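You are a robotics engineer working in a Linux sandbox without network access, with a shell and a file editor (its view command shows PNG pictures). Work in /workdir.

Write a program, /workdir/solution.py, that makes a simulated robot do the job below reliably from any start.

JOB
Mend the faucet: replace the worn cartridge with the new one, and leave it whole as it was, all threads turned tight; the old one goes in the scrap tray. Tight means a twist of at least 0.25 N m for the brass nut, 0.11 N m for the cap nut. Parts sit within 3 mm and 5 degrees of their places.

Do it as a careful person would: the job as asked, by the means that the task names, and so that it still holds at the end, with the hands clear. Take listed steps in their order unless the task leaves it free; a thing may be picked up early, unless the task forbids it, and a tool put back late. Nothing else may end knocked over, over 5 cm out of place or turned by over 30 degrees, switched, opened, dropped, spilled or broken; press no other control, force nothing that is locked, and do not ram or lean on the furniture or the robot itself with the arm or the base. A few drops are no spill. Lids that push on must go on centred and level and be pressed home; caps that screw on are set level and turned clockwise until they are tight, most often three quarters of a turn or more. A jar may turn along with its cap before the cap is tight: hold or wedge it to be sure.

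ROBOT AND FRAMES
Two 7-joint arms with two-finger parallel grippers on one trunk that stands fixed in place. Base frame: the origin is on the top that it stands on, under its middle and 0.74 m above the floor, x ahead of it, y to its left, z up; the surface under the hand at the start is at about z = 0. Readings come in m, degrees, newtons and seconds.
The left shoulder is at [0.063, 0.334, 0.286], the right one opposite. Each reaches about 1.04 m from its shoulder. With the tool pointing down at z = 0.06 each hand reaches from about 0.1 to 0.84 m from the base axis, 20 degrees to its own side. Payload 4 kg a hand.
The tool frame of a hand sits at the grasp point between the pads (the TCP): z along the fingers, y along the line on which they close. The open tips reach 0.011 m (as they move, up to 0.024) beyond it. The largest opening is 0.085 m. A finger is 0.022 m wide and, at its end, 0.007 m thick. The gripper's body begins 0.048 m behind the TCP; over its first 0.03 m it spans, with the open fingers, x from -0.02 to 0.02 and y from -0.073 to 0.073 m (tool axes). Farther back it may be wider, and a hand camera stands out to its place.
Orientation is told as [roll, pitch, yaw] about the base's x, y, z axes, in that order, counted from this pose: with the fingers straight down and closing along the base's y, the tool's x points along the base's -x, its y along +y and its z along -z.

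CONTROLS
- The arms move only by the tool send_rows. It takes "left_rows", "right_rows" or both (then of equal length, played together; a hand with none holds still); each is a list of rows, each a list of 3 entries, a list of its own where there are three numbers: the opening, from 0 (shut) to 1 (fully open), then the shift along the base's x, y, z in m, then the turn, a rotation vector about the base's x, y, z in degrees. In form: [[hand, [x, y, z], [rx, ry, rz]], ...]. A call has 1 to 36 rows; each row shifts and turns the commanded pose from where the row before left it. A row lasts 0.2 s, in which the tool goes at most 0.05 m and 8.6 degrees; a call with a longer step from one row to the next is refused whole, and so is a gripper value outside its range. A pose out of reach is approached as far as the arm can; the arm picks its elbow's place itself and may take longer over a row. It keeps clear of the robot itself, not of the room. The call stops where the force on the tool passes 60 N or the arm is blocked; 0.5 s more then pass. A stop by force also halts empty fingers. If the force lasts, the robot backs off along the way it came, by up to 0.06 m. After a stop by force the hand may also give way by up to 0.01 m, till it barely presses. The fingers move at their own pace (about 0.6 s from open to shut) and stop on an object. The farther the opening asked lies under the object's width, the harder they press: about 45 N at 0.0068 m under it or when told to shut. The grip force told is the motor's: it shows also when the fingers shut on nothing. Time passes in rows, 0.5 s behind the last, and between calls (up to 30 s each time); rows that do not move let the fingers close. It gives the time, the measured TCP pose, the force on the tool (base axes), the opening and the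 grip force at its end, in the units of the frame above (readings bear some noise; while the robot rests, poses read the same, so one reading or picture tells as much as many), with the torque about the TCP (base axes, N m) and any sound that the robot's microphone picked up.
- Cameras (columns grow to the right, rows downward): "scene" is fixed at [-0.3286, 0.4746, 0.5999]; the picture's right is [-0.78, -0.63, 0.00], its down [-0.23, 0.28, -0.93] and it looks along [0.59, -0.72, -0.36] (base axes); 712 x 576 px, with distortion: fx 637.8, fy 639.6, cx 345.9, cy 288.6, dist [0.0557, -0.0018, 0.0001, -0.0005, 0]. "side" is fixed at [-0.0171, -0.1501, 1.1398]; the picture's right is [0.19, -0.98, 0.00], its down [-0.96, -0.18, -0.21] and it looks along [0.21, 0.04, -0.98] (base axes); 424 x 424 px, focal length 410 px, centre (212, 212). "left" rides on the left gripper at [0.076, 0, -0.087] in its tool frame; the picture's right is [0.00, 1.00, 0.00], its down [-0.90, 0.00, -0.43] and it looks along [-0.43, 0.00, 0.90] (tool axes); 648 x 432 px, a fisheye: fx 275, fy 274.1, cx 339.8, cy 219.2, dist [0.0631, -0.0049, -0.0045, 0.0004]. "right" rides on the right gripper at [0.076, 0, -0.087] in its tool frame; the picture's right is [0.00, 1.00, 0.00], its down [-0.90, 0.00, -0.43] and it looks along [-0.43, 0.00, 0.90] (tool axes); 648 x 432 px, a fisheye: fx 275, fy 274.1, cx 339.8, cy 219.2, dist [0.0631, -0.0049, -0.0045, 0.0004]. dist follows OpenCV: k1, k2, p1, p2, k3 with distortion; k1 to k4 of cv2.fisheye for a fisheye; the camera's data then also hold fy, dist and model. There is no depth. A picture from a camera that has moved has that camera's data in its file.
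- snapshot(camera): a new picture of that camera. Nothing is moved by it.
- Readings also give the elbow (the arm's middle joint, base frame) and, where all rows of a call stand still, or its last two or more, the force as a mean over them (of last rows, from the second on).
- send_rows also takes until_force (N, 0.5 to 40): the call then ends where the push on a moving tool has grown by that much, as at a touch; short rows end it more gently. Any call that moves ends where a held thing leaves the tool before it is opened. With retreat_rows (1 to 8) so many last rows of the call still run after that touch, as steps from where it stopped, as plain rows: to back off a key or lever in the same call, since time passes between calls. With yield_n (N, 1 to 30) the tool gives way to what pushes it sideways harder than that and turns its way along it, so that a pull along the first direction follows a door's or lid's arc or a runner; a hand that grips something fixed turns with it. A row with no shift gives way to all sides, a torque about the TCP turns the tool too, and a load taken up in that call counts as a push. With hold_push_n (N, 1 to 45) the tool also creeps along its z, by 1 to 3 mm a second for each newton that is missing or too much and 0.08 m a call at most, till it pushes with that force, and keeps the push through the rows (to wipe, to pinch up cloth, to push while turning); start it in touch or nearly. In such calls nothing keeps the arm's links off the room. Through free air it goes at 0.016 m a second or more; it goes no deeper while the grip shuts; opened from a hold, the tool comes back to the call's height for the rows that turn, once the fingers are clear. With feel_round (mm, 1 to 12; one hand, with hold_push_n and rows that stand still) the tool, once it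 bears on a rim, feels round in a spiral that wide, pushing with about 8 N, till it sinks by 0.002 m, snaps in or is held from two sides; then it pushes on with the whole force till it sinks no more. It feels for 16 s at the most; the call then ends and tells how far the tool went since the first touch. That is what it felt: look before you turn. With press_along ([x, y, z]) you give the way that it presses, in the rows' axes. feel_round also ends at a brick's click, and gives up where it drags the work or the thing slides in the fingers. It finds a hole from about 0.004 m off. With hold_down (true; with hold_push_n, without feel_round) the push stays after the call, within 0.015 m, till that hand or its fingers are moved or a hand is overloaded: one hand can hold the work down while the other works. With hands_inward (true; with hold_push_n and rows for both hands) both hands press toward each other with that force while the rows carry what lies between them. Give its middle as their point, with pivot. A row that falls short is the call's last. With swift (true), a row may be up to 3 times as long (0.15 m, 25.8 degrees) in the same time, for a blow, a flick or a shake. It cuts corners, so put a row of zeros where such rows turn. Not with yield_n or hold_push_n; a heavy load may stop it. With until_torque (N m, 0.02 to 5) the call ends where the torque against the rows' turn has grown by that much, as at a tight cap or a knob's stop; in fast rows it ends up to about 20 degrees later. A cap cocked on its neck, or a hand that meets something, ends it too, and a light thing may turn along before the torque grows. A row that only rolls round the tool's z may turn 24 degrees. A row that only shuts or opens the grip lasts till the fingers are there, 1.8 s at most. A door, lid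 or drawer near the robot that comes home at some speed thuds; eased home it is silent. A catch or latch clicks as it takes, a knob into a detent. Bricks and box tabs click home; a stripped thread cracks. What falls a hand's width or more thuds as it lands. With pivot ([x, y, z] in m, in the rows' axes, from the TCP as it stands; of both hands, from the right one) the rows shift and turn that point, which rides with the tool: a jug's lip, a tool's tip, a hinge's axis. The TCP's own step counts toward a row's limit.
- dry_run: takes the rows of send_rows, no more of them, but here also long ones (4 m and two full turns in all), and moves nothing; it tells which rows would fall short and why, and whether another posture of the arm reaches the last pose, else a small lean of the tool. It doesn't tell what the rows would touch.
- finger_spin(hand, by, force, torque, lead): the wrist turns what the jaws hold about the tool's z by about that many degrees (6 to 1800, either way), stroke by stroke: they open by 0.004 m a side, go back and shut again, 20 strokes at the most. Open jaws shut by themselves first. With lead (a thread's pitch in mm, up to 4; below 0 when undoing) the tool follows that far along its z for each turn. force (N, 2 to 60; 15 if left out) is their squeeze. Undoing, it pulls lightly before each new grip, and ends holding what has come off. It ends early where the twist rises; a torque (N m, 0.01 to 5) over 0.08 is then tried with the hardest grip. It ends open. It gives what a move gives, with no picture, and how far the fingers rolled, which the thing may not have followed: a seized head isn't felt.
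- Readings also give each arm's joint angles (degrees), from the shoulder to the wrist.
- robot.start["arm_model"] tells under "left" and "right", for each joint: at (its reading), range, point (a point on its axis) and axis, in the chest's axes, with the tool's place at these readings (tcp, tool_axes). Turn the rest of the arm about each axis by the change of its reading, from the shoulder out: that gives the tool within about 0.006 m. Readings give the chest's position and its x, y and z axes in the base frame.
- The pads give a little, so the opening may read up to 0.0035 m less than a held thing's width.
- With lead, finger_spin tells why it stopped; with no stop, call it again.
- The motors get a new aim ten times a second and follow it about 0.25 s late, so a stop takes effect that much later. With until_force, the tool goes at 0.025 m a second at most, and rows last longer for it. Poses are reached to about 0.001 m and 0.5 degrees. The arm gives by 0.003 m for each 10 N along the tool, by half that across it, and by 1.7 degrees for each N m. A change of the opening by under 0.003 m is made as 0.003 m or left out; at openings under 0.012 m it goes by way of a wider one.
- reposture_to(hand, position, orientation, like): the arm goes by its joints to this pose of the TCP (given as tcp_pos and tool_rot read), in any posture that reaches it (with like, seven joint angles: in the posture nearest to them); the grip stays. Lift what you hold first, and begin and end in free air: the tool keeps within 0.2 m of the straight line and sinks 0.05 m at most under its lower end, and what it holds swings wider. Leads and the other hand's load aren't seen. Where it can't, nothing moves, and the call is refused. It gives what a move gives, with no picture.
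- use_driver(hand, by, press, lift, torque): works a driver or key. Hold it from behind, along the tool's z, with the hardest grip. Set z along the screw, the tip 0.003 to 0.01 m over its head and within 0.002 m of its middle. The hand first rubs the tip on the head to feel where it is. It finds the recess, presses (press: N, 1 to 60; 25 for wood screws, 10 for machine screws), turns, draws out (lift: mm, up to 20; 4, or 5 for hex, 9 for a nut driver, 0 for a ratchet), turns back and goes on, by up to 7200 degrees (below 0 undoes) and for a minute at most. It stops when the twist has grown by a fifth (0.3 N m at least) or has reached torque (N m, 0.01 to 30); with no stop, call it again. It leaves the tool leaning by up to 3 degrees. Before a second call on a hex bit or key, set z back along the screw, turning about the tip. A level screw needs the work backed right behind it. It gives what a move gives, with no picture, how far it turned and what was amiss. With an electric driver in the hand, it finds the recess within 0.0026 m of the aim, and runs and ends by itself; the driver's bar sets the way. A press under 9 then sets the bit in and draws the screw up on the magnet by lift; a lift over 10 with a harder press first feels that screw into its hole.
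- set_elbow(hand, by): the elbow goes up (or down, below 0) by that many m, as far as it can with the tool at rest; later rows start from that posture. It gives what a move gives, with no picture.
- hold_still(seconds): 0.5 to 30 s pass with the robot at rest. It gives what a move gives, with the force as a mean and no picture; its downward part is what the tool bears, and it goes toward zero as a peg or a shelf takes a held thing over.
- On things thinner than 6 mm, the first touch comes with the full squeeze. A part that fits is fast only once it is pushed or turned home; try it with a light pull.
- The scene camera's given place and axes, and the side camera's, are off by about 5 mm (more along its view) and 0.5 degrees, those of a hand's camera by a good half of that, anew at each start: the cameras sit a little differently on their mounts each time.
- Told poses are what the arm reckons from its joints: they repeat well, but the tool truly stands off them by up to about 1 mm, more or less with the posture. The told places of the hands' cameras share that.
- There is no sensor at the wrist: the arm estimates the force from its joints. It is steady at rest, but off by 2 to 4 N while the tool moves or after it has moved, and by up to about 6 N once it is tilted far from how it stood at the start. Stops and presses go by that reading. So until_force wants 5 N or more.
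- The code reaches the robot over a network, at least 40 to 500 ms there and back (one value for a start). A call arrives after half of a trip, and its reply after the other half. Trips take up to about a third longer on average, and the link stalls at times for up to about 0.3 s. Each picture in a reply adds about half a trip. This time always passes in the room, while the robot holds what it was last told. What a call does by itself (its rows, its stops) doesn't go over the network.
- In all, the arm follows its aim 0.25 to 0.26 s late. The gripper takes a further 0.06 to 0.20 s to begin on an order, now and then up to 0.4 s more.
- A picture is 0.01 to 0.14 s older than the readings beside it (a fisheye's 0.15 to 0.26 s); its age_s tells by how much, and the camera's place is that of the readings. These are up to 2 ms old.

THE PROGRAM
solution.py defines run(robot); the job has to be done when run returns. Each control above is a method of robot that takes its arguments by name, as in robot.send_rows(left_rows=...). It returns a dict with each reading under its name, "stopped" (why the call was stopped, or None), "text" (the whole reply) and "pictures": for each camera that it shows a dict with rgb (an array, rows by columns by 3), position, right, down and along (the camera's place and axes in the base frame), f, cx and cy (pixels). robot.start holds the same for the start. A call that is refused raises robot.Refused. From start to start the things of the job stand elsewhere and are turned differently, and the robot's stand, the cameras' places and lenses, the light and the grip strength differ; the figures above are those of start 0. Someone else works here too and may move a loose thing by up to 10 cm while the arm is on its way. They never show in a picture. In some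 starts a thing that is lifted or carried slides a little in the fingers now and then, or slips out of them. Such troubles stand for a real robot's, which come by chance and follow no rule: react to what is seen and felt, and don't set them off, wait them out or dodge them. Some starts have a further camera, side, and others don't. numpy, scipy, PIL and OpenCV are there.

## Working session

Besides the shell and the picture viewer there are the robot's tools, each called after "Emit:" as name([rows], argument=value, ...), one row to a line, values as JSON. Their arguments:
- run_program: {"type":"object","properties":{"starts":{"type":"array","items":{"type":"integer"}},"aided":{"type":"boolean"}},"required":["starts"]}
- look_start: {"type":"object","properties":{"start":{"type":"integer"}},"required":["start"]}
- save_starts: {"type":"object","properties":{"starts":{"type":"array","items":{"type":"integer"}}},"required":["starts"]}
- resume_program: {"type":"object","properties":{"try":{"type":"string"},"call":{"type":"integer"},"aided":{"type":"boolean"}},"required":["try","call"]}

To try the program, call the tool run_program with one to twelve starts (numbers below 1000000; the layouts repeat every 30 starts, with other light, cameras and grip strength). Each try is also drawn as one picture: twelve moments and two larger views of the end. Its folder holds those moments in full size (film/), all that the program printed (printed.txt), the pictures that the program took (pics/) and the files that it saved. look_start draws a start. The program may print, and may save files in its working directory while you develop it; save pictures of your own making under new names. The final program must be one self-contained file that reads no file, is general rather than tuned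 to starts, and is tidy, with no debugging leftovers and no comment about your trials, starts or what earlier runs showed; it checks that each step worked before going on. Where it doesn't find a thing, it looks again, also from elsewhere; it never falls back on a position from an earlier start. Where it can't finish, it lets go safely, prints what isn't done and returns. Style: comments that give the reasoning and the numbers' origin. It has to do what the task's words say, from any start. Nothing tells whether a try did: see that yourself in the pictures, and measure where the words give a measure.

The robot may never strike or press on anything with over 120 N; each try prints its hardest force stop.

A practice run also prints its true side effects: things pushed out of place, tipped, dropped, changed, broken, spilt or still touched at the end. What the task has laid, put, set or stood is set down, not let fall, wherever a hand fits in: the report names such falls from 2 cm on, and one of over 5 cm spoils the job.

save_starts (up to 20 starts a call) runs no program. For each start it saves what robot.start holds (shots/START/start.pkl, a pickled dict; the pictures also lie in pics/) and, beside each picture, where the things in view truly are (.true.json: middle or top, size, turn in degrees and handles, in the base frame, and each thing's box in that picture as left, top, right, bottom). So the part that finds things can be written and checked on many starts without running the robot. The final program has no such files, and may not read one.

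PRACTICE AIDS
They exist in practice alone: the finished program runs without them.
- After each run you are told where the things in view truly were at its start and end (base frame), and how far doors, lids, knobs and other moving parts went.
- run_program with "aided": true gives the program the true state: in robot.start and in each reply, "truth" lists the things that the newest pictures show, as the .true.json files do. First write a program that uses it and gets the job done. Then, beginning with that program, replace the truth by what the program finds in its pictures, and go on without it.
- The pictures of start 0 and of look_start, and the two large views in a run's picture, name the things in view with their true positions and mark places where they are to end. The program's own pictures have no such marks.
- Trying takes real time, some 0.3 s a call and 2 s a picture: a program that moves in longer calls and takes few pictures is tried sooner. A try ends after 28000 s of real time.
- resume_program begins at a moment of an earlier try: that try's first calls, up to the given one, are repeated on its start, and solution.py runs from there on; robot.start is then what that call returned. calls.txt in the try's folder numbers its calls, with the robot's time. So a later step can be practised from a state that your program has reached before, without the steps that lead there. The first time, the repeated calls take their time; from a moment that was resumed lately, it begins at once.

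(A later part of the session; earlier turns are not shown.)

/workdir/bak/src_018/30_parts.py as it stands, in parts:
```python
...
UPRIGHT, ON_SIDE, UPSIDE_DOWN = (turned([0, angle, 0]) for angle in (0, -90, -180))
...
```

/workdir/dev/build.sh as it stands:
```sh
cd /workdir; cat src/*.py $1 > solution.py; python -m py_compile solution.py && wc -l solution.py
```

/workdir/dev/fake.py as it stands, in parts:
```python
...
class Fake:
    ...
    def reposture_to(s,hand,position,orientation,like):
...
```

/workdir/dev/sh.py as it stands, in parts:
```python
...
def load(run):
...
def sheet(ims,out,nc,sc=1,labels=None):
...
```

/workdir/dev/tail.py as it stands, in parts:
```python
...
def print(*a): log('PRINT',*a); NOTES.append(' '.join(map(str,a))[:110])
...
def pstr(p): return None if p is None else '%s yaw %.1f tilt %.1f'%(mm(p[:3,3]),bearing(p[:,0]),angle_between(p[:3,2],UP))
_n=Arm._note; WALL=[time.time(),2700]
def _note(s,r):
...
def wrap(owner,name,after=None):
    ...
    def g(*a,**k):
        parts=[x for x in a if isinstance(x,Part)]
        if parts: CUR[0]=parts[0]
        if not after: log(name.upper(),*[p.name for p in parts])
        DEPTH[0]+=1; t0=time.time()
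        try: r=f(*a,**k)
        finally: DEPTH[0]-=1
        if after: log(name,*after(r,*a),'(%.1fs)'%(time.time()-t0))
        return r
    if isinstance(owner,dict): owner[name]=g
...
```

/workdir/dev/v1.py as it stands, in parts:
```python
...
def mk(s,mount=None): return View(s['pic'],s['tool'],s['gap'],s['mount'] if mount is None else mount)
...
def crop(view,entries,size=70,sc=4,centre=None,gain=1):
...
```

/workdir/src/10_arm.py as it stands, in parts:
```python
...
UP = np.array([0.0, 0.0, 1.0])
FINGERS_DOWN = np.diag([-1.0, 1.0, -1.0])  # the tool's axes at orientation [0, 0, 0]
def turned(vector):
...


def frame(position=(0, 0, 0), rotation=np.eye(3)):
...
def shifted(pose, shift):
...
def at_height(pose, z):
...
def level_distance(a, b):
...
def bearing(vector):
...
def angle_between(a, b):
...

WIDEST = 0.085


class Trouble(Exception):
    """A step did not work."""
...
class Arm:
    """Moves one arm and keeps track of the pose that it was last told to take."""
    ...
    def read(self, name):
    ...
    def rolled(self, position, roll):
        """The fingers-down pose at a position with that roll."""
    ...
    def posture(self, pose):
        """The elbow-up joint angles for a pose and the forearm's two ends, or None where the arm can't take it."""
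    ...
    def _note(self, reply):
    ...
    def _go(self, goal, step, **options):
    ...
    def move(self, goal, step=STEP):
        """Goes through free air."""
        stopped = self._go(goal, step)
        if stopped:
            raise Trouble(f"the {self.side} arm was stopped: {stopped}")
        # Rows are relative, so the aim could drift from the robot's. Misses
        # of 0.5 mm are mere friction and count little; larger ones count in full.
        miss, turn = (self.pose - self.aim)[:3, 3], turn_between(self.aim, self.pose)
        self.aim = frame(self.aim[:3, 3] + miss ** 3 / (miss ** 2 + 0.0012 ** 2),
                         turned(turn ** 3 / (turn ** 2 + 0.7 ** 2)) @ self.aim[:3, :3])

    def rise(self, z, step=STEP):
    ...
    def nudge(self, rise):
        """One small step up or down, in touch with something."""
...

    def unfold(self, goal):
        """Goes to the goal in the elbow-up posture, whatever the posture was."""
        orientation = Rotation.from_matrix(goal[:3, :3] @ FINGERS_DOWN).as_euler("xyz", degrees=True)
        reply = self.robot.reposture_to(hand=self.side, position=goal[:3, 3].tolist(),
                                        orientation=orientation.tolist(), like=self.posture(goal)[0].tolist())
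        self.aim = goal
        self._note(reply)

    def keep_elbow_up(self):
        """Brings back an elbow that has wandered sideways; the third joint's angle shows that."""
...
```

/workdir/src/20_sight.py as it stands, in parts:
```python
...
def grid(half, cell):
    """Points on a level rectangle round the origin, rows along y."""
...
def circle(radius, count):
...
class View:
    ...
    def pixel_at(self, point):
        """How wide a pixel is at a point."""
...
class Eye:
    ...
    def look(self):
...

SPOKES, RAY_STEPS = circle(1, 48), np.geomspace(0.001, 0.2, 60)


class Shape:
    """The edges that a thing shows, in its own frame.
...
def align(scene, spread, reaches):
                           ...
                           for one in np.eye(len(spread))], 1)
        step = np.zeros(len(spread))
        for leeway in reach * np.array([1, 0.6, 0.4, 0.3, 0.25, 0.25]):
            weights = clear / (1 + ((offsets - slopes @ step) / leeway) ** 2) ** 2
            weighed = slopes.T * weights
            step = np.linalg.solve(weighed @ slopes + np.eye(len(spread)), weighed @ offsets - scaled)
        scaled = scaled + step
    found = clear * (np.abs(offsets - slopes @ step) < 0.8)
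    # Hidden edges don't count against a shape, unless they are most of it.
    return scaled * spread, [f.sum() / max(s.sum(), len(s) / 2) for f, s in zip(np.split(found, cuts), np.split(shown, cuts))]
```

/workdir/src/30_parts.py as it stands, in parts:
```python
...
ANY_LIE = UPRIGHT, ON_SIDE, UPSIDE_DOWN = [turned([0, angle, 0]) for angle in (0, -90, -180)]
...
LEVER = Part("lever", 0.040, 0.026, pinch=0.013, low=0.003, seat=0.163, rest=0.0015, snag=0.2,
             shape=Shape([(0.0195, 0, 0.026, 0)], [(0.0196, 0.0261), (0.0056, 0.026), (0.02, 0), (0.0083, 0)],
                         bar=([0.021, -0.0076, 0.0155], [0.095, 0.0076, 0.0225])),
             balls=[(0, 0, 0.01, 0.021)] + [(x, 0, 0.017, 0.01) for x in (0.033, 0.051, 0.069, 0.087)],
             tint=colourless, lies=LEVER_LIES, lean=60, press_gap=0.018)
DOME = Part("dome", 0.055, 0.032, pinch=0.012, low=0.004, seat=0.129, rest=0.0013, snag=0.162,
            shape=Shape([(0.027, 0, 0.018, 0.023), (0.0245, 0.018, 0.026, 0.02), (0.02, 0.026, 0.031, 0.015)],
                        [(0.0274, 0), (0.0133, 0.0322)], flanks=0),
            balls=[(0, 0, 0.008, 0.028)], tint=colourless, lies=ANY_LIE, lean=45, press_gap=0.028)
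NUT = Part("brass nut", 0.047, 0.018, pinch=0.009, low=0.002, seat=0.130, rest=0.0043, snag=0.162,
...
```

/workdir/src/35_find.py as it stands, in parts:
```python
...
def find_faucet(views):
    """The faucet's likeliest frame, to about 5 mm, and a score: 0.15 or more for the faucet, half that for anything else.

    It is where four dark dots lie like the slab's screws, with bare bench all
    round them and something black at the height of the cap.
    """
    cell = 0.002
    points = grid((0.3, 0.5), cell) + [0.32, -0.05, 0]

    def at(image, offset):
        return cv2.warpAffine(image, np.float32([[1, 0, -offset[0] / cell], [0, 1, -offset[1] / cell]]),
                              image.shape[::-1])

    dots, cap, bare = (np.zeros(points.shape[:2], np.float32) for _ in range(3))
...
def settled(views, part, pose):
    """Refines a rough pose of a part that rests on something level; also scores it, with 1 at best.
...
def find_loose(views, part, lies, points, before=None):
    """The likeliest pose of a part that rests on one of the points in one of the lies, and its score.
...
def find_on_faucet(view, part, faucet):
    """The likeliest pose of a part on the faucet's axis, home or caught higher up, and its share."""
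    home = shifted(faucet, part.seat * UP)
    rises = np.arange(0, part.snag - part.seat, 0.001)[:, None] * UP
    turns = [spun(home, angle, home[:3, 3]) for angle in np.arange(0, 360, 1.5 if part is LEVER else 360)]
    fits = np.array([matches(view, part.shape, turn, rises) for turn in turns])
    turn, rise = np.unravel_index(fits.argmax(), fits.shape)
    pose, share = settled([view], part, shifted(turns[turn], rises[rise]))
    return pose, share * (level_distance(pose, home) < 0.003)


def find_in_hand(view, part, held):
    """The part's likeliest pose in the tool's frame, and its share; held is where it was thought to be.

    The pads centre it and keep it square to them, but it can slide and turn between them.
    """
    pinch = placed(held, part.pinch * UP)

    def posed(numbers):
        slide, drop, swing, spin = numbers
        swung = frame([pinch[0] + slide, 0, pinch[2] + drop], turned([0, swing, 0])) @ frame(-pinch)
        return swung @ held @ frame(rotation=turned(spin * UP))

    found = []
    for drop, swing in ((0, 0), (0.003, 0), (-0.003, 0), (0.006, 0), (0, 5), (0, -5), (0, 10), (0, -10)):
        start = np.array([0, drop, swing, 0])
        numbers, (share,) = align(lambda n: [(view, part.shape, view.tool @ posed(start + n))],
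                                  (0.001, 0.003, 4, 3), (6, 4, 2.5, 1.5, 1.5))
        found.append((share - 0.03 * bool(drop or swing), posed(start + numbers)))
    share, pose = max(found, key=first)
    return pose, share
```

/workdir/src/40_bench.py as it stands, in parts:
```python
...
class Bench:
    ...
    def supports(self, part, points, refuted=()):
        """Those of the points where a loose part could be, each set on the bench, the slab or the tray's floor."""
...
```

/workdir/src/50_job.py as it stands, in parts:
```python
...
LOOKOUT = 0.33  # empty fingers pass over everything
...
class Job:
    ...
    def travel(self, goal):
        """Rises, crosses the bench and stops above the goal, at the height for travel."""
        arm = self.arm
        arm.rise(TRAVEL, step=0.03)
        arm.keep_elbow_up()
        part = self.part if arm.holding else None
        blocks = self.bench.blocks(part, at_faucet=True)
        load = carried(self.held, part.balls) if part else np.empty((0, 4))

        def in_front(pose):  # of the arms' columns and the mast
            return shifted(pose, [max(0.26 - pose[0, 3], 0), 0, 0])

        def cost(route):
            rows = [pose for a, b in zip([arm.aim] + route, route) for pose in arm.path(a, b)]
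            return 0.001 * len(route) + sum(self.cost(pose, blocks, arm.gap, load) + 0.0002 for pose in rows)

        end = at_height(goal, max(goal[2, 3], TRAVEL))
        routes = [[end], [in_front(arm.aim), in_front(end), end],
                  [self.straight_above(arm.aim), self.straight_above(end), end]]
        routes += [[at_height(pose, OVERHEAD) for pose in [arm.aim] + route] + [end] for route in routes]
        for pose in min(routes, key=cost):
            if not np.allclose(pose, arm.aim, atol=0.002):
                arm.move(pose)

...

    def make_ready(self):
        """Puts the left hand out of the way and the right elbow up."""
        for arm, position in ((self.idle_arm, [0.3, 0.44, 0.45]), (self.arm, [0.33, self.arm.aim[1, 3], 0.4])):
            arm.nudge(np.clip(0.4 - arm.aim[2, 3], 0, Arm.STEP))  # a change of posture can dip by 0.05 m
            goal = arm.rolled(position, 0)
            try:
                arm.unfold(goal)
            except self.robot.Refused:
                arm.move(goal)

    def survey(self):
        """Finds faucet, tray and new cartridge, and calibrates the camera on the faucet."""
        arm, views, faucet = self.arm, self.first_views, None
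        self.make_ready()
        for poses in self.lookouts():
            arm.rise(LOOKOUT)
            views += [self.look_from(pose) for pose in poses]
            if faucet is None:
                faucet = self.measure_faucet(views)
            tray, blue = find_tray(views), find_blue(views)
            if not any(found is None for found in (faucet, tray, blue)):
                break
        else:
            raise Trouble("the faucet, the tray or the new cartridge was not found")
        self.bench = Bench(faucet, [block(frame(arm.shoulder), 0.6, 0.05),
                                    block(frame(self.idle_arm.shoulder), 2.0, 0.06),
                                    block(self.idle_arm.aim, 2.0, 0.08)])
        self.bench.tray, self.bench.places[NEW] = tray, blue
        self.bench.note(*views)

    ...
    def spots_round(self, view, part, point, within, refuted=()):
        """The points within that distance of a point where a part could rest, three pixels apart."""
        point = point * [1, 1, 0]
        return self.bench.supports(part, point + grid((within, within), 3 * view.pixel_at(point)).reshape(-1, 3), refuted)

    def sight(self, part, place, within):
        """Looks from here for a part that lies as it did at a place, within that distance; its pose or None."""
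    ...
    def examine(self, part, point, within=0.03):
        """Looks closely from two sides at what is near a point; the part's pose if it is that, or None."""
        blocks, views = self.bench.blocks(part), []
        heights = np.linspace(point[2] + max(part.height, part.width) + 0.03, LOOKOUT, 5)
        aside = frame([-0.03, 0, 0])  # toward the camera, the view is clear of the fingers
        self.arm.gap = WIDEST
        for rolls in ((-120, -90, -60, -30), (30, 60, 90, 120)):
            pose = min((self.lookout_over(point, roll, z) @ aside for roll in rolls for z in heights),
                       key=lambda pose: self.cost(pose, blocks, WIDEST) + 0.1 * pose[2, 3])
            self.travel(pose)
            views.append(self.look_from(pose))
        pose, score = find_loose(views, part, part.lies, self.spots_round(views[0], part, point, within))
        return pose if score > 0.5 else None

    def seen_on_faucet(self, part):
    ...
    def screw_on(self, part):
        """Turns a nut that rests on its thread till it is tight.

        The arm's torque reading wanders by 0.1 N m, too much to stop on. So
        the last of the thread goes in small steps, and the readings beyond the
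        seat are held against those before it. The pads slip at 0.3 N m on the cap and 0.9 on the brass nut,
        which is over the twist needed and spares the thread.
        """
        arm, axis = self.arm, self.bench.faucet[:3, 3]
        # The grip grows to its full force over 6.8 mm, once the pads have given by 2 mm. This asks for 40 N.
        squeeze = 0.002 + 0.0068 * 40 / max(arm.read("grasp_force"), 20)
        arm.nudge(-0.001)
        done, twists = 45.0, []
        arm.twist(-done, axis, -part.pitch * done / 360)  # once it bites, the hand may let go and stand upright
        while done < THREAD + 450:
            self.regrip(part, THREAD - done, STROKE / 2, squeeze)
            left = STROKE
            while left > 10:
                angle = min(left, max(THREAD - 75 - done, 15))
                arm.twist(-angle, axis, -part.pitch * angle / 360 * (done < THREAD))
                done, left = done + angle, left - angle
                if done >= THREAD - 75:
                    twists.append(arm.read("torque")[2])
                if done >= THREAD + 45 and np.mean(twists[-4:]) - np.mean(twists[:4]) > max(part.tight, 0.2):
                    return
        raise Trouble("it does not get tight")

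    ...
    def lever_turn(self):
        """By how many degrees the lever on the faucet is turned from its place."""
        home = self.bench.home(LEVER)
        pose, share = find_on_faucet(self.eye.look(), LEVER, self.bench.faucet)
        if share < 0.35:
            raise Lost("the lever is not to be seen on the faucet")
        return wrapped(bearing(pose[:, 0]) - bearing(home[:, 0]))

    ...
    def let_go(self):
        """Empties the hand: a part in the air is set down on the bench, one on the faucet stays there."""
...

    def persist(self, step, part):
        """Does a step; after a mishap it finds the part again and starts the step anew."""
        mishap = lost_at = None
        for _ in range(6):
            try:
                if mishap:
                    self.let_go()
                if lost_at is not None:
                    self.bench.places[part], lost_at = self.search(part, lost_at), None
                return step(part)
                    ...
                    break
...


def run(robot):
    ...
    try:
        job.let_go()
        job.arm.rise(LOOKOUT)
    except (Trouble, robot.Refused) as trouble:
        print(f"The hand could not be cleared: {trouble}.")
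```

```bash
cd /workdir; cat dev/t_d3.py; cat dev/v1.py | head -60
```

```text
exec(open('/workdir/dev/v1.py').read())
S=load('022_start3'); ims=[]; lab=[]
ks=[int(a) for a in sys.argv[1:]]
for k in ks:
    V=[mk(S[k-1]),mk(S[k])]; P=np.array([0.299,0.228,0])+grid((0.03,0.03),0.002).reshape(-1,3)
    p,sc=find_loose(V,DOME,DOME.lies,P); print(k,p[:3,3],bearing(p[:,2]),angle_between(p[:3,2],UP),sc)
    for v in V: ims.append(crop(v,[(DOME.shape,p)],size=50,sc=3.3)); lab.append(k)
sheet(ims,'/workdir/tmp/a.png',4,1,lab)
import sys,time,glob; sys.path.insert(0,'/workdir/dev')
from sh import *
for f in sorted(glob.glob('/workdir/src/[0-4]*.py')): exec(compile(open(f).read(),f,'exec'))
np.set_printoptions(precision=2,suppress=True,linewidth=170)
def mk(s,mount=None): return View(s['pic'],s['tool'],s['gap'],s['mount'] if mount is None else mount)
def truth(s,name):
    for t in s['truth'] or []:
        if t['name']==name: return t
def crop(view,entries,size=70,sc=4,centre=None,gain=1):
    pts=[view.project(placed(pose,shape.edges(view,pose)[0])) for shape,pose in entries]
    c=np.round(np.vstack(pts).mean(0) if centre is None else centre).astype(int)
    M=np.array([[sc,0,(size-c[0])*sc],[0,sc,(size-c[1])*sc]],float)
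    im=np.clip(cv2.warpAffine(view.rgb,M,(int(2*size*sc),int(2*size*sc)),flags=cv2.INTER_CUBIC)*gain,0,255).astype(np.uint8)
    for P in pts:
        for p in P: cv2.circle(im,tuple(np.round((M@[*p,1])*8).astype(int)),6,(255,0,255),-1,cv2.LINE_AA,3)
    return im
import re,ast
TNS={'cap nut':CAP,'lever':LEVER,'dome':DOME,'brass nut':NUT,'worn cartridge':WORN,'new cartridge':NEW}
def drops(runs):
    """(run, part name, truth dict, [shot indices])"""
    out=[]
    for d in runs:
        L=open(f'/workdir/runs/{d}/log.txt').read().splitlines(); last=None
        for i,l in enumerate(L):
            s=l.strip()
            if s.startswith('SHOT'): last=int(s.split()[1])
            if s.startswith('DROP'):
                name=re.match(r'DROP (.*?) \d',s)[1]; t=ast.literal_eval(s[s.index('{'):]); ks=[last]
                for m in L[i+1:]:
                    m=m.strip()
                    if m.startswith('SHOT'): ks.append(int(m.split()[1]))
                    if m.startswith('TAKE') or len(ks)>=3: break
                out.append((d,name,t,ks))
    return out
R15=[f'015_start{n}' for n in (0,2,3,5,7,8,9,11,12,13,17,19)]
```

```bash
cd /workdir; cat > dev/t_d4.py <<'E'
exec(open('/workdir/dev/v1.py').read())
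S=load('022_start3'); ims=[]; lab=[]
true=frame([0.299,0.220,0.0274],turned([-90,0,0]))
shape=Shape(DOME.shape.drums,[(0.0274,0),(0.0274,0.016),(0.0133,0.0322)],flanks=1)
for k in (27,28,30,31,32,33):
    v=mk(S[k]); ims.append(crop(v,[(shape,true)],size=50,sc=4)); lab.append(k)
sheet(ims,'/workdir/tmp/a.png',3,1,lab)
E
python dev/t_d4.py
```

```text
(no output)
```

View /workdir/tmp/a.png

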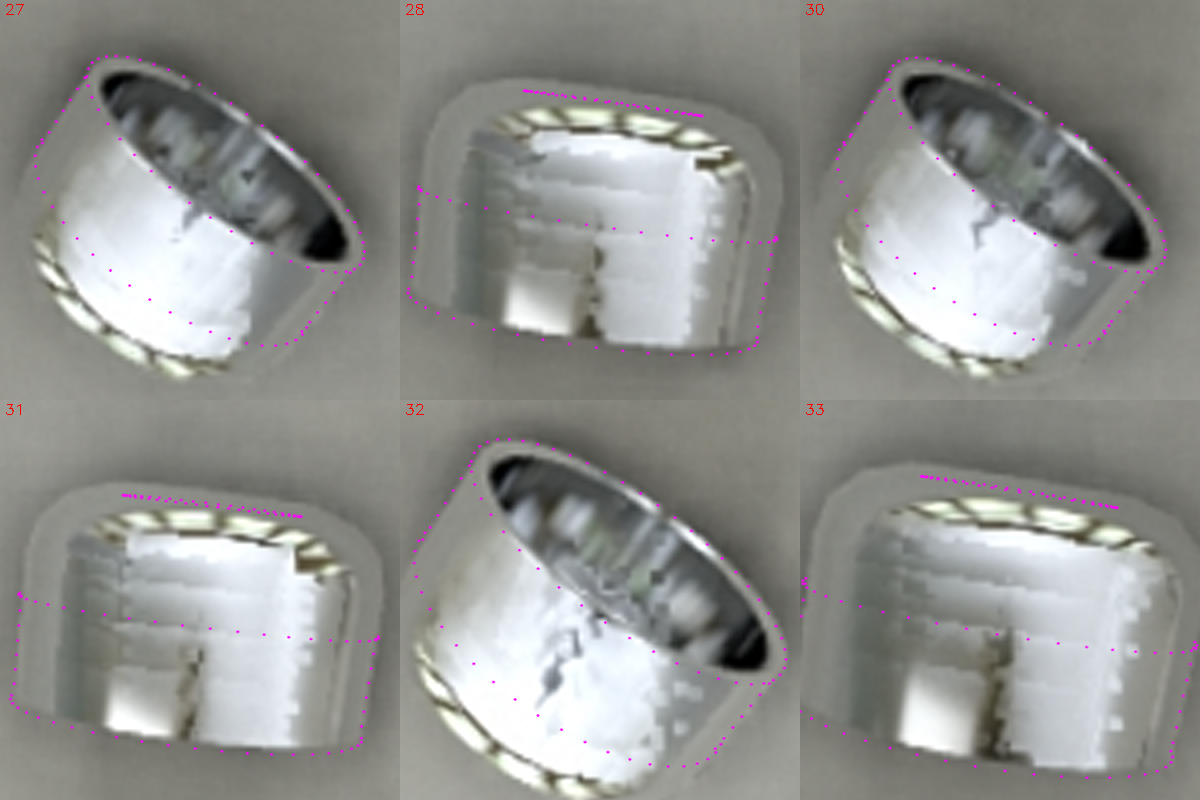

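```bash
cd /workdir; cat > dev/t_d4.py <<'E'
exec(open('/workdir/dev/v1.py').read())
S=load('022_start3')
base=DOME.shape
for inner in (None,0.0245,0.025,0.0255):
  for fl in (0,1):
    DOME.shape=Shape(base.drums,base.rings+([(inner,0)] if inner else []),flanks=fl)
    out=[]
    for k,c in ((28,[0.299,0.228,0]),(31,[0.299,0.228,0]),(33,[0.299,0.228,0]),(26,[0.414,-0.527,0])):
        V=[mk(S[k-1]),mk(S[k])]; P=np.array(c)+grid((0.03,0.03),0.002).reshape(-1,3)
        p,sc=find_loose(V,DOME,DOME.lies,P)
        out.append('%s %4.0f %3.0f %.2f'%(np.round(p[:2,3]*1000),bearing(p[:,2]),angle_between(p[:3,2],UP),sc) if p is not None else 'none')
    print(inner,fl,' | '.join(out))
E
python dev/t_d4.py; grep -n "SHOT\|find_loose dome" runs/022_start3/log.txt | sed -n 25,40p | cut -c1-120
```

```text
None 0 [300. 219.]   89  90 0.44 | [295. 221.]   88  90 0.49 | [302. 218.]   86  90 0.40 | [ 414. -527.] -180 180 0.77
None 1 [299. 218.]   90  90 0.46 | [299. 219.]   91  90 0.45 | [299. 222.]   90  90 0.55 | [ 414. -527.] -180 180 0.76
0.0245 0 [298. 222.]   88  90 0.54 | [299. 221.]   90  90 0.52 | [298. 220.]   91  90 0.41 | [ 414. -527.] -180 180 0.72
0.0245 1 [299. 222.]   90  90 0.59 | [299. 221.]   90  90 0.55 | [299. 221.]   92  90 0.46 | [ 414. -527.] -180 180 0.72
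0.025 0 [294. 221.]   88  90 0.45 | [299. 220.]   92  90 0.46 | [298. 219.]   91  90 0.41 | [ 414. -527.] -180 180 0.72
0.025 1 [299. 220.]   90  90 0.51 | [299. 221.]   92  90 0.50 | [299. 220.]   91  90 0.42 | [ 414. -527.] -180 180 0.71
0.0255 0 [295. 221.]   89  90 0.48 | [295. 221.]   90  90 0.46 | [299. 221.]   85  90 0.43 | [ 414. -526.] -180 180 0.73
0.0255 1 [299. 219.]   90  90 0.51 | [300. 220.]   92  90 0.48 | [299. 220.]   92  90 0.43 | [ 414. -526.] -180 180 0.73
189: SHOT 24
190: find_loose dome [414.4, -526.4, 32.2] yaw -180.0 tilt 180.0 share 0.74 TRUE [0.414, -0.527] yaw -68.0 tilt 180 z [0
194:  SHOT 25
199:  SHOT 26
200:  find_loose dome [414.3, -526.6, 32.2] yaw -180.0 tilt 180.0 share 0.77 TRUE [0.414, -0.527] yaw -68.0 tilt 180 z [
225:   SHOT 27
230:   SHOT 28
231:   find_loose dome [297.6, 221.1, 27.4] yaw -94.8 tilt 90.0 share 0.48 TRUE [0.299, 0.236] yaw -180.0 tilt 90 z [-0.
237:   SHOT 29
238:   find_loose dome [302.3, 218.9, 27.4] yaw -92.5 tilt 90.0 share 0.59 TRUE [0.299, 0.236] yaw -180.0 tilt 90 z [-0.
242:    SHOT 30
246:    SHOT 31
247:    find_loose dome [298.7, 219.0, 27.4] yaw -86.8 tilt 90.0 share 0.42 TRUE [0.299, 0.236] yaw -180.0 tilt 90 z [-0
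248:   find_loose dome [295.4, 238.3, 0.0] yaw -0.0 tilt 0.0 share 0.52 TRUE [0.299, 0.236] yaw -180.0 tilt 90 z [-0.004
253:    SHOT 32
257:    SHOT 33
```

```bash
cd /workdir; cat dev/t_turn.py; cat dev/v2.py
```

```text
exec(open('/workdir/dev/v2.py').read())
from multiprocessing import Pool
CASES=[(DOME,1),(DOME,2),(LEVER,2),(LEVER,3),(LEVER,4)]
if len(sys.argv)>1: CASES=[CASES[int(k)] for k in sys.argv[1]]
def one(d):
    job=fake_job(d); b=job.bench; rng=np.random.default_rng(int(d.split('start')[1])); out=[]
    for part,k in CASES:
        keep=b.places[part]
        for rep in range(2):
            while True:
                f=rng.uniform(0.1,1); c=b.faucet[:3,3]*(1-f)+keep[:3,3]*[f,f,0]+[*rng.normal(0,0.06,2),0]
                place=frame(c,turned(rng.uniform(0,360)*UP))@part.resting(part.lies[k]); B=carried(place,part.balls)
                if (distances(b.blocks(part),B*[1,1,0,1])-B[:,3]).min()>0 and b.from_strange(B).min()>0.01 and not b.in_tray(B[:,:3]).any(): break
            steps=[]; t0=time.time()
            for n in range(4):
                b.places[part]=place
                cost,grasp,goal=job.plan_turn(part,place)
                if grasp is None: steps.append('X'); break
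                end=goal@np.linalg.inv(grasp)@place; lean=angle_between(end[:3,2],UP); fall=end[2,3]-part.resting(end[:3,:3])[2,3]
                steps.append('%.0f>%.0f:%.0f%s'%(*[angle_between(q[:3,2],-UP)*np.sign(q[2,0]+1e-9) for q in (grasp,goal)],lean,'+%.0f'%(fall*1e3) if fall>5e-4 else ''))
                if lean<80: break
                place=shifted(end,-fall*UP)
            out.append((part.name,k,tuple(steps),time.time()-t0))
        b.places[part]=keep
    return out
if __name__=='__main__':
    from collections import Counter
    R=sum(Pool(2).map(one,RUNS[::3]),[])
    for key in sorted({r[:2] for r in R}):
        A=[r for r in R if r[:2]==key]
        print(key,'ok %d/%d'%(sum(r[2][-1]!='X' and len(r[2])<4 for r in A),len(A)),'t max %.0f'%max(r[3] for r in A),' | '.join('%dx %s'%(n,' '.join(s)) for s,n in Counter(r[2] for r in A).most_common(6)))
exec(open('/workdir/dev/v1.py').read())
exec(compile(open('/workdir/src/50_job.py').read(),'job','exec'))
import os
def num(s): return [float(x) for x in re.findall(r'-?\d+\.?\d*',s)]
class FR:
    def __init__(s,n): s.start=pickle.load(open(f'/workdir/shots/{n%30}/start.pkl','rb'))
def fake_job(d,lay=True):
    """the job as it is after the survey of run d, with the four parts laid out"""
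    L=[l.strip() for l in open(f'/workdir/runs/{d}/log.txt')]; S=load(d); k=0
    for s in L:
        if s.startswith('SHOT'): k=int(s.split()[1])
        if s.startswith('calibrate') and 'None' not in s: n=num(s); fa=frame(np.array(n[:3])/1e3,turned(n[3]*UP))
        if s.startswith('find_tray') and not s.startswith('find_tray None'): n=num(s); tray=frame(np.array(n[:3])/1e3,turned(n[3]*UP))
        if s.startswith('find_blue') and not s.startswith('find_blue None'): n=num(s); blue=frame(np.array(n[:3])/1e3)
        if s.startswith('REMOVE'): break
    job=Job(FR(int(d.split('start')[1]))); arm=job.arm
    job.idle_arm.aim=job.idle_arm.rolled([0.3,0.44,0.45],0); arm.aim=arm.rolled(at_height(fa,TRAVEL)[:3,3],0)
    job.bench=b=Bench(fa,[block(frame(arm.shoulder),0.6,0.05),block(frame(job.idle_arm.shoulder),2.0,0.06),block(job.idle_arm.aim,2.0,0.08)])
    b.tray,b.places[NEW]=tray,blue; b.note(*[mk(s,S[k]['mount']) for s in S[:k+1]])
    for part in (CAP,LEVER,DOME,NUT)*lay:
        grasp,held=job.plan(part,alike(part,b.home(part)),job.spots(part)); b.places[part]=job.easiest(part,job.spots(part),held)[1]@held
    return job
RUNS=sorted(os.path.basename(d) for d in glob.glob('/workdir/runs/01[24]_start*'))
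```

```bash
cd /workdir; python - <<'E'
import re
s=open('src/30_parts.py').read()
s=s.replace("balls=[(0, 0, 0.008, 0.028)], tint=colourless, lies=ANY_LIE, lean=45","balls=[(0, 0, 0.008, 0.028)], tint=colourless, lies=[UPRIGHT, UPSIDE_DOWN], lean=45")
open('src/30_parts.py','w').write(s)
E
sed -i 's/CASES=\[(DOME,1),(DOME,2),/CASES=[(DOME,1),(DOME,1),/' dev/t_turn.py; time timeout 550 python dev/t_turn.py 01
```

```text
('dome', 1) ok 31/32 t max 4 29x -54>81:45+16 | 1x 6>6:180 -54>81:45+16 | 1x -6>-6:180 -54>81:45+16 | 1x X
real	0m53.972s
user	1m38.359s
sys	0m1.347s
```

```bash
cd /workdir; cp -r src bak/src_022; python - <<'E'
def sub(f,a,b,n=1):
    s=open(f).read(); assert s.count(a)==n,(f,a,s.count(a)); open(f,'w').write(s.replace(a,b))
A='src/10_arm.py'; J='src/50_job.py'; F='src/35_find.py'; S='src/20_sight.py'
sub(A,'''        stopped = self._go(goal, step)
        if stopped:
            raise Trouble(f"the {self.side} arm was stopped: {stopped}")
''','''        start = self.aim
        stopped = self._go(goal, step)
        if stopped:
            if "out of reach" in stopped:
                self._go(start, step)  # from the edge of its reach, only the way back is sure to be open
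            raise Trouble(f"the {self.side} arm was stopped: {stopped}")
''')
sub(A,'''    def unfold(self, goal):
        """Goes to the goal in the elbow-up posture, whatever the posture was."""
        orientation = Rotation.from_matrix(goal[:3, :3] @ FINGERS_DOWN).as_euler("xyz", degrees=True)
        reply = self.robot.reposture_to(hand=self.side, position=goal[:3, 3].tolist(),
                                        orientation=orientation.tolist(), like=self.posture(goal)[0].tolist())
        self.aim = goal
        self._note(reply)
''','''    def unfold(self, position):
        """Goes to a position high over the bench in the elbow-up posture, whatever the posture was."""
        if self.aim[2, 3] < HIGH:
            self._go(at_height(self.aim, HIGH), self.STEP)
        goal = self.rolled(position, 0)
        orientation = Rotation.from_matrix(goal[:3, :3] @ FINGERS_DOWN).as_euler("xyz", degrees=True)
        try:
            reply = self.robot.reposture_to(hand=self.side, position=goal[:3, 3].tolist(),
                                            orientation=orientation.tolist(), like=self.posture(goal)[0].tolist())
        except self.robot.Refused:
            return self.move(goal)
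        self.aim = goal
        self._note(reply)
''')
sub(A,'''WIDEST = 0.085
''','''WIDEST = 0.085
HIGH = 0.4  # a change of posture can dip by 0.05 m; from here it stays over all that is on the bench
''')
sub(J,'''    def make_ready(self):
        """Puts the left hand out of the way and the right elbow up."""
        for arm, position in ((self.idle_arm, [0.3, 0.44, 0.45]), (self.arm, [0.33, self.arm.aim[1, 3], 0.4])):
            arm.nudge(np.clip(0.4 - arm.aim[2, 3], 0, Arm.STEP))  # a change of posture can dip by 0.05 m
            goal = arm.rolled(position, 0)
            try:
                arm.unfold(goal)
            except self.robot.Refused:
                arm.move(goal)

''','')
sub(J,'''        self.make_ready()
''','''        self.idle_arm.unfold([0.3, 0.44, 0.45])  # out of the way, in front of its own shoulder
        arm.unfold([0.33, arm.aim[1, 3], HIGH])
''')
sub(J,'''        arm.keep_elbow_up()
        part = self.part if arm.holding else None
''','''        arm.keep_elbow_up()
        if abs(arm.read("joint angles")[0]) > 135:  # the shoulder has wound round backward, to near its stop
            arm.unfold([0.33, np.clip(arm.aim[1, 3], -0.55, 0), HIGH])
        part = self.part if arm.holding else None
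''')
sub(J,'''        pose, score = find_loose(views, part, part.lies, self.spots_round(views[0], part, point, within))
        return pose if score > 0.5 else None
''','''        pose, score = find_loose(views, part, part.lies, self.spots_round(views[0], part, point, within))
        return pose if score > 0.55 else None
''')
E
python - <<'E'
import pickle
for n in range(30):
    s=pickle.load(open(f'/workdir/shots/{n}/start.pkl','rb')); print(n,s['left_tcp_pos'],s['right_tcp_pos'],s['right_tool_rot'],s['right_joint angles'][:3]) if n<30 else 0
E
awk 'length>120{print FILENAME": "FNR": "length}' src/*.py; python -m pyflakes --version 2>&1 | head -1
```

```text
0 [0.46, -0.0124, 0.3884] [0.3565, -0.5506, 0.4046] [0.1, 0.0, 0.0] [-22.8, 7.4, 16.7]
1 [0.4017, 0.5237, 0.4053] [0.3728, 0.0457, 0.3366] [0.0, 0.1, 0.0] [50.9, 24.6, 1.4]
2 [0.3753, 0.0284, 0.4571] [0.2934, -0.2349, 0.4174] [0.0, -0.1, 0.1] [84.9, -15.7, 45.0]
3 [0.4584, -0.0267, 0.4036] [0.4107, -0.5191, 0.3879] [0.0, 0.0, 0.0] [1.7, 12.7, 39.7]
4 [0.4597, -0.0205, 0.3935] [0.4177, -0.4669, 0.3805] [0.0, 0.1, 0.1] [28.2, 14.3, 65.1]
5 [0.3638, 0.2819, 0.3705] [0.3685, -0.075, 0.3861] [0.0, 0.0, 0.0] [38.1, 11.8, -1.6]
6 [0.3737, -0.0398, 0.452] [0.3681, -0.5075, 0.4001] [0.0, 0.1, 0.0] [-0.2, 5.7, 34.2]
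7 [0.4582, 0.0362, 0.3636] [0.322, -0.328, 0.3971] [0.0, 0.0, 0.0] [102.1, -34.2, 54.2]
8 [0.3704, -0.0659, 0.4002] [0.3747, -0.503, 0.4119] [0.0, 0.0, 0.0] [-1.8, 6.0, 31.4]
9 [0.4575, -0.0402, 0.4208] [0.3599, -0.4072, 0.4309] [0.0, 0.0, 0.0] [-7.2, -0.6, 7.3]
10 [0.3739, -0.0438, 0.4672] [0.2956, -0.4561, 0.4493] [0.0, 0.0, 0.0] [-53.5, -5.7, -21.3]
11 [0.3478, 0.1439, 0.4381] [0.3354, -0.1711, 0.4526] [0.1, -0.2, 0.1] [29.2, 1.0, -0.6]
12 [0.3747, 0.2663, 0.3971] [0.3594, -0.1112, 0.3612] [0.0, -0.2, 0.0] [16.8, 9.1, -23.1]
13 [0.4203, 0.1874, 0.3635] [0.3516, -0.134, 0.4524] [0.0, 0.0, 0.0] [30.7, 5.8, -3.5]
14 [0.456, -0.059, 0.3739] [0.359, -0.5165, 0.3953] [-0.1, 0.1, 0.0] [-10.0, 4.9, 24.8]
15 [0.2861, 0.2445, 0.4613] [0.3763, -0.0073, 0.4074] [0.0, 0.0, 0.0] [46.1, 19.3, 1.0]
16 [0.4597, -0.006, 0.3882] [0.3283, -0.3229, 0.3779] [0.0, -0.1, -0.1] [102.2, -33.4, 56.8]
17 [0.3737, -0.043, 0.4666] [0.4282, -0.4585, 0.3982] [-0.1, -0.1, 0.0] [28.9, 15.7, 66.4]
18 [0.3727, 0.0458, 0.4448] [0.3547, -0.2928, 0.3979] [-0.1, 0.0, 0.0] [113.9, -32.4, 62.8]
19 [0.3958, 0.2337, 0.3705] [0.3629, -0.099, 0.4046] [0.0, 0.1, 0.0] [35.0, 9.3, -2.6]
20 [0.3232, 0.1927, 0.3774] [0.3656, -0.0876, 0.3574] [0.0, 0.0, 0.1] [24.7, 11.5, -17.0]
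21 [0.3899, 0.2424, 0.3577] [0.3636, -0.096, 0.4237] [0.0, 0.0, 0.0] [37.2, 9.7, -0.3]
22 [0.3344, 0.1719, 0.4285] [0.3483, -0.1423, 0.4035] [0.0, 0.0, 0.0] [6.7, 5.5, -29.3]
23 [0.3761, 0.0017, 0.4648] [0.3579, -0.2888, 0.4048] [-0.2, 0.0, 0.0] [110.3, -27.1, 66.3]
24 [0.4589, -0.03, 0.4233] [0.3466, -0.419, 0.4646] [0.2, 0.0, -0.1] [-7.8, -1.1, 9.6]
25 [0.3314, 0.1778, 0.4635] [0.3573, -0.1172, 0.4386] [0.0, 0.0, 0.0] [32.8, 7.5, -3.1]
26 [0.4589, -0.0313, 0.4075] [0.2546, -0.2771, 0.4656] [0.0, 0.0, 0.0] [67.3, -19.2, 30.3]
27 [0.4592, -0.02, 0.3659] [0.4031, -0.4404, 0.423] [0.0, 0.0, 0.0] [41.3, 12.1, 76.1]
28 [0.2737, 0.2579, 0.461] [0.376, -0.0241, 0.3363] [0.1, 0.0, -0.2] [44.6, 17.7, 1.0]
29 [0.3294, 0.1814, 0.4128] [0.3639, -0.096, 0.3941] [0.0, 0.0, 0.0] [37.0, 9.5, -0.5]
src/20_sight.py: 282: 126
src/35_find.py: 18: 122
src/50_job.py: 137: 122
python3.13: No module named pyflakes
```

```bash
cd /workdir; python - <<'E'
def sub(f,a,b,n=1):
    s=open(f).read(); assert s.count(a)==n,(f,a,s.count(a)); open(f,'w').write(s.replace(a,b))
A='src/10_arm.py'; J='src/50_job.py'; F='src/35_find.py'; S='src/20_sight.py'; P='src/30_parts.py'
sub(S,'''    # Hidden edges don't count against a shape, unless they are most of it.
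    return scaled * spread, [f.sum() / max(s.sum(), len(s) / 2) for f, s in zip(np.split(found, cuts), np.split(shown, cuts))]
''','''    # Hidden edges don't count against a shape, unless they are most of it.
    shares = [f.sum() / max(s.sum(), len(s) / 2) for f, s in zip(np.split(found, cuts), np.split(shown, cuts))]
    return scaled * spread, shares
''')
sub(S,'''SPOKES, RAY_STEPS = circle(1, 48), np.geomspace(0.001, 0.2, 60)
''','''SPOKES = circle(1, 48)  # where a ring is sampled
RAY_STEPS = np.geomspace(0.001, 0.2, 60)  # where a line of sight is tested for what hides its point
''')
sub(F,'''    """The faucet's likeliest frame, to about 5 mm, and a score: 0.15 or more for the faucet, half that for anything else.

    It is where four dark dots lie like the slab's screws, with bare bench all
    round them and something black at the height of the cap.
    """''','''    """The faucet's likeliest frame, to about 5 mm, and a score.

    It is where four dark dots lie like the slab's screws, with bare bench all
    round them and something black at the height of the cap. The score is about
    the share by which the dots are darker than the slab: 0.1 to 0.3.
    """''')
sub(F,'''home or caught higher up, and its share."""''','''home or caught higher up, and its score."""''')
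sub(F,'''    pose, share = settled([view], part, shifted(turns[turn], rises[rise]))
    return pose, share * (level_distance(pose, home) < 0.003)''','''    pose, score = settled([view], part, shifted(turns[turn], rises[rise]))
    return pose, score * (level_distance(pose, home) < 0.003)''')
sub(F,'''    """The part's likeliest pose in the tool's frame, and its share; held is where it was thought to be.

    The pads centre it and keep it square to them, but it can slide and turn between them.
''','''    """The part's likeliest pose in the tool's frame, and the share of its edges that is found there.

    held is where it was thought to be. The pads centre it and keep it square
    to them, but it can slide and turn between them.
''')
sub(J,'''        pose, share = find_on_faucet(self.eye.look(), LEVER, self.bench.faucet)
        if share < 0.35:''','''        pose, score = find_on_faucet(self.eye.look(), LEVER, self.bench.faucet)
        if score < 0.35:''')
sub(J,'''        point = point * [1, 1, 0]
        return self.bench.supports(part, point + grid((within, within), 3 * view.pixel_at(point)).reshape(-1, 3), refuted)
''','''        point = point * [1, 1, 0]
        points = point + grid((within, within), 3 * view.pixel_at(point)).reshape(-1, 3)
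        return self.bench.supports(part, points, refuted)
''')
sub(J,'''        the last of the thread goes in small steps, and the readings beyond the
        seat are held against those before it. The pads slip at 0.3 N m on the cap and 0.9 on the brass nut,
        which is over the twist needed and spares the thread.
''','''        the last of the thread goes in small steps, and the readings beyond the
        seat are held against those before it. The pads slip at 0.3 N m on the
        cap and 0.9 on the brass nut, which is over the twist needed and spares
        the thread.
''')
sub(J,'''    try:
        job.let_go()
        job.arm.rise(LOOKOUT)
    except (Trouble, robot.Refused) as trouble:
        print(f"The hand could not be cleared: {trouble}.")
''','''    finally:
        job.clear_away()
''')
sub(J,'''    def persist(self, step, part):''','''    def clear_away(self):
        try:
            self.let_go()
            self.arm.rise(LOOKOUT)
        except (Trouble, self.robot.Refused) as trouble:
            print(f"The hand could not be cleared: {trouble}.")

    def persist(self, step, part):''')
E
sh dev/build.sh; cat > dev/unused.py <<'E'
import ast,re,collections
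src=open('/workdir/solution.py').read(); t=ast.parse(src)
loads=collections.Counter()
for n in ast.walk(t):
    if isinstance(n,ast.Name) and isinstance(n.ctx,ast.Load): loads[n.id]+=1
    if isinstance(n,ast.Attribute) and isinstance(n.ctx,ast.Load): loads[n.attr]+=1
for n in ast.walk(t):
    names=[]
    if isinstance(n,(ast.FunctionDef,ast.ClassDef)): names=[n.name]
    if isinstance(n,ast.Name) and isinstance(n.ctx,ast.Store): names=[n.id]
    if isinstance(n,ast.Attribute) and isinstance(n.ctx,ast.Store): names=[n.attr]
    if isinstance(n,(ast.Import,ast.ImportFrom)): names=[a.asname or a.name for a in n.names]
    for x in names:
        if not loads[x] and x!='_' and not x.startswith('__'): print('unused',x,n.lineno)
for f in ast.walk(t):
    if isinstance(f,ast.FunctionDef):
        L={n.id for n in ast.walk(f) if isinstance(n,ast.Name) and isinstance(n.ctx,ast.Load)}
        for x in {n.id for n in ast.walk(f) if isinstance(n,ast.Name) and isinstance(n.ctx,ast.Store)}|{a.arg for a in f.args.args}:
            if x not in L and x not in('_','self'): print('local',f.name,x)
for i,l in enumerate(src.splitlines()):
    if len(l)>120: print('long',i+1)
E
python dev/unused.py
```

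```text
1703 solution.py
unused run 1689
local bright_blue green
local _polar x
local _polar y
```

```bash
cd /workdir; sed -i 's/WALL=\[time.time(),2700\]/WALL=[time.time(),3600]/' dev/tail.py; sh dev/build.sh dev/tail.py; timeout 500 python dev/t_reg.py standing 2>&1 | tail -12
```

```text
1779 solution.py
stand far  lever          n 27 old 0.53-0.70 new 0.59/0.71/0.84 other max 0.72 margin min -0.00 med 0.11 | err mean 1.5 sd 0.7 max 3.2 dold max 4.7 t 0.5
        014_start71 34 [0.6  0.66 0.65 2.1  4.69 0.51]
stand far  new cartridge  n 24 old 0.54-0.71 new 0.66/0.76/0.83 other max 0.41 margin min 0.42 med 0.49 | err mean 1.1 sd 0.7 max 2.8 dold max 3.5 t 0.2
        014_start70 21 [0.63 0.7  0.26 2.12 3.5  0.23]
stand near brass nut      n 47 old 0.63-0.74 new 0.65/0.75/0.82 other max 0.47 margin min 0.24 med 0.32 | err mean 0.8 sd 0.5 max 2.5 dold max 0.2 t 0.2
stand near cap nut        n 49 old 0.60-0.73 new 0.63/0.73/0.79 other max 0.48 margin min 0.15 med 0.30 | err mean 0.8 sd 0.5 max 3.0 dold max 0.1 t 0.2
stand near dome           n 48 old 0.50-0.86 new 0.67/0.86/0.94 other max 0.37 margin min 0.36 med 0.54 | err mean 0.9 sd 0.5 max 2.4 dold max 0.9 t 0.1
stand near lever          n 49 old 0.51-0.68 new 0.66/0.75/0.82 other max 0.65 margin min 0.01 med 0.17 | err mean 1.1 sd 0.7 max 3.3 dold max 3.0 t 1.4
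        012_start39 12 [0.6  0.66 0.58 1.91 3.   1.53]
stand near new cartridge  n 24 old 0.60-0.74 new 0.70/0.78/0.84 other max 0.36 margin min 0.44 med 0.51 | err mean 0.9 sd 0.5 max 2.6 dold max 0.2 t 0.2
stand near worn cartridge n 24 old 0.40-0.57 new 0.60/0.69/0.81 other max 0.32 margin min 0.35 med 0.44 | err mean 0.8 sd 0.6 max 2.3 dold max 2.4 t 0.2
        012_start48 19 [0.46 0.67 0.29 1.   2.38 0.16]
```

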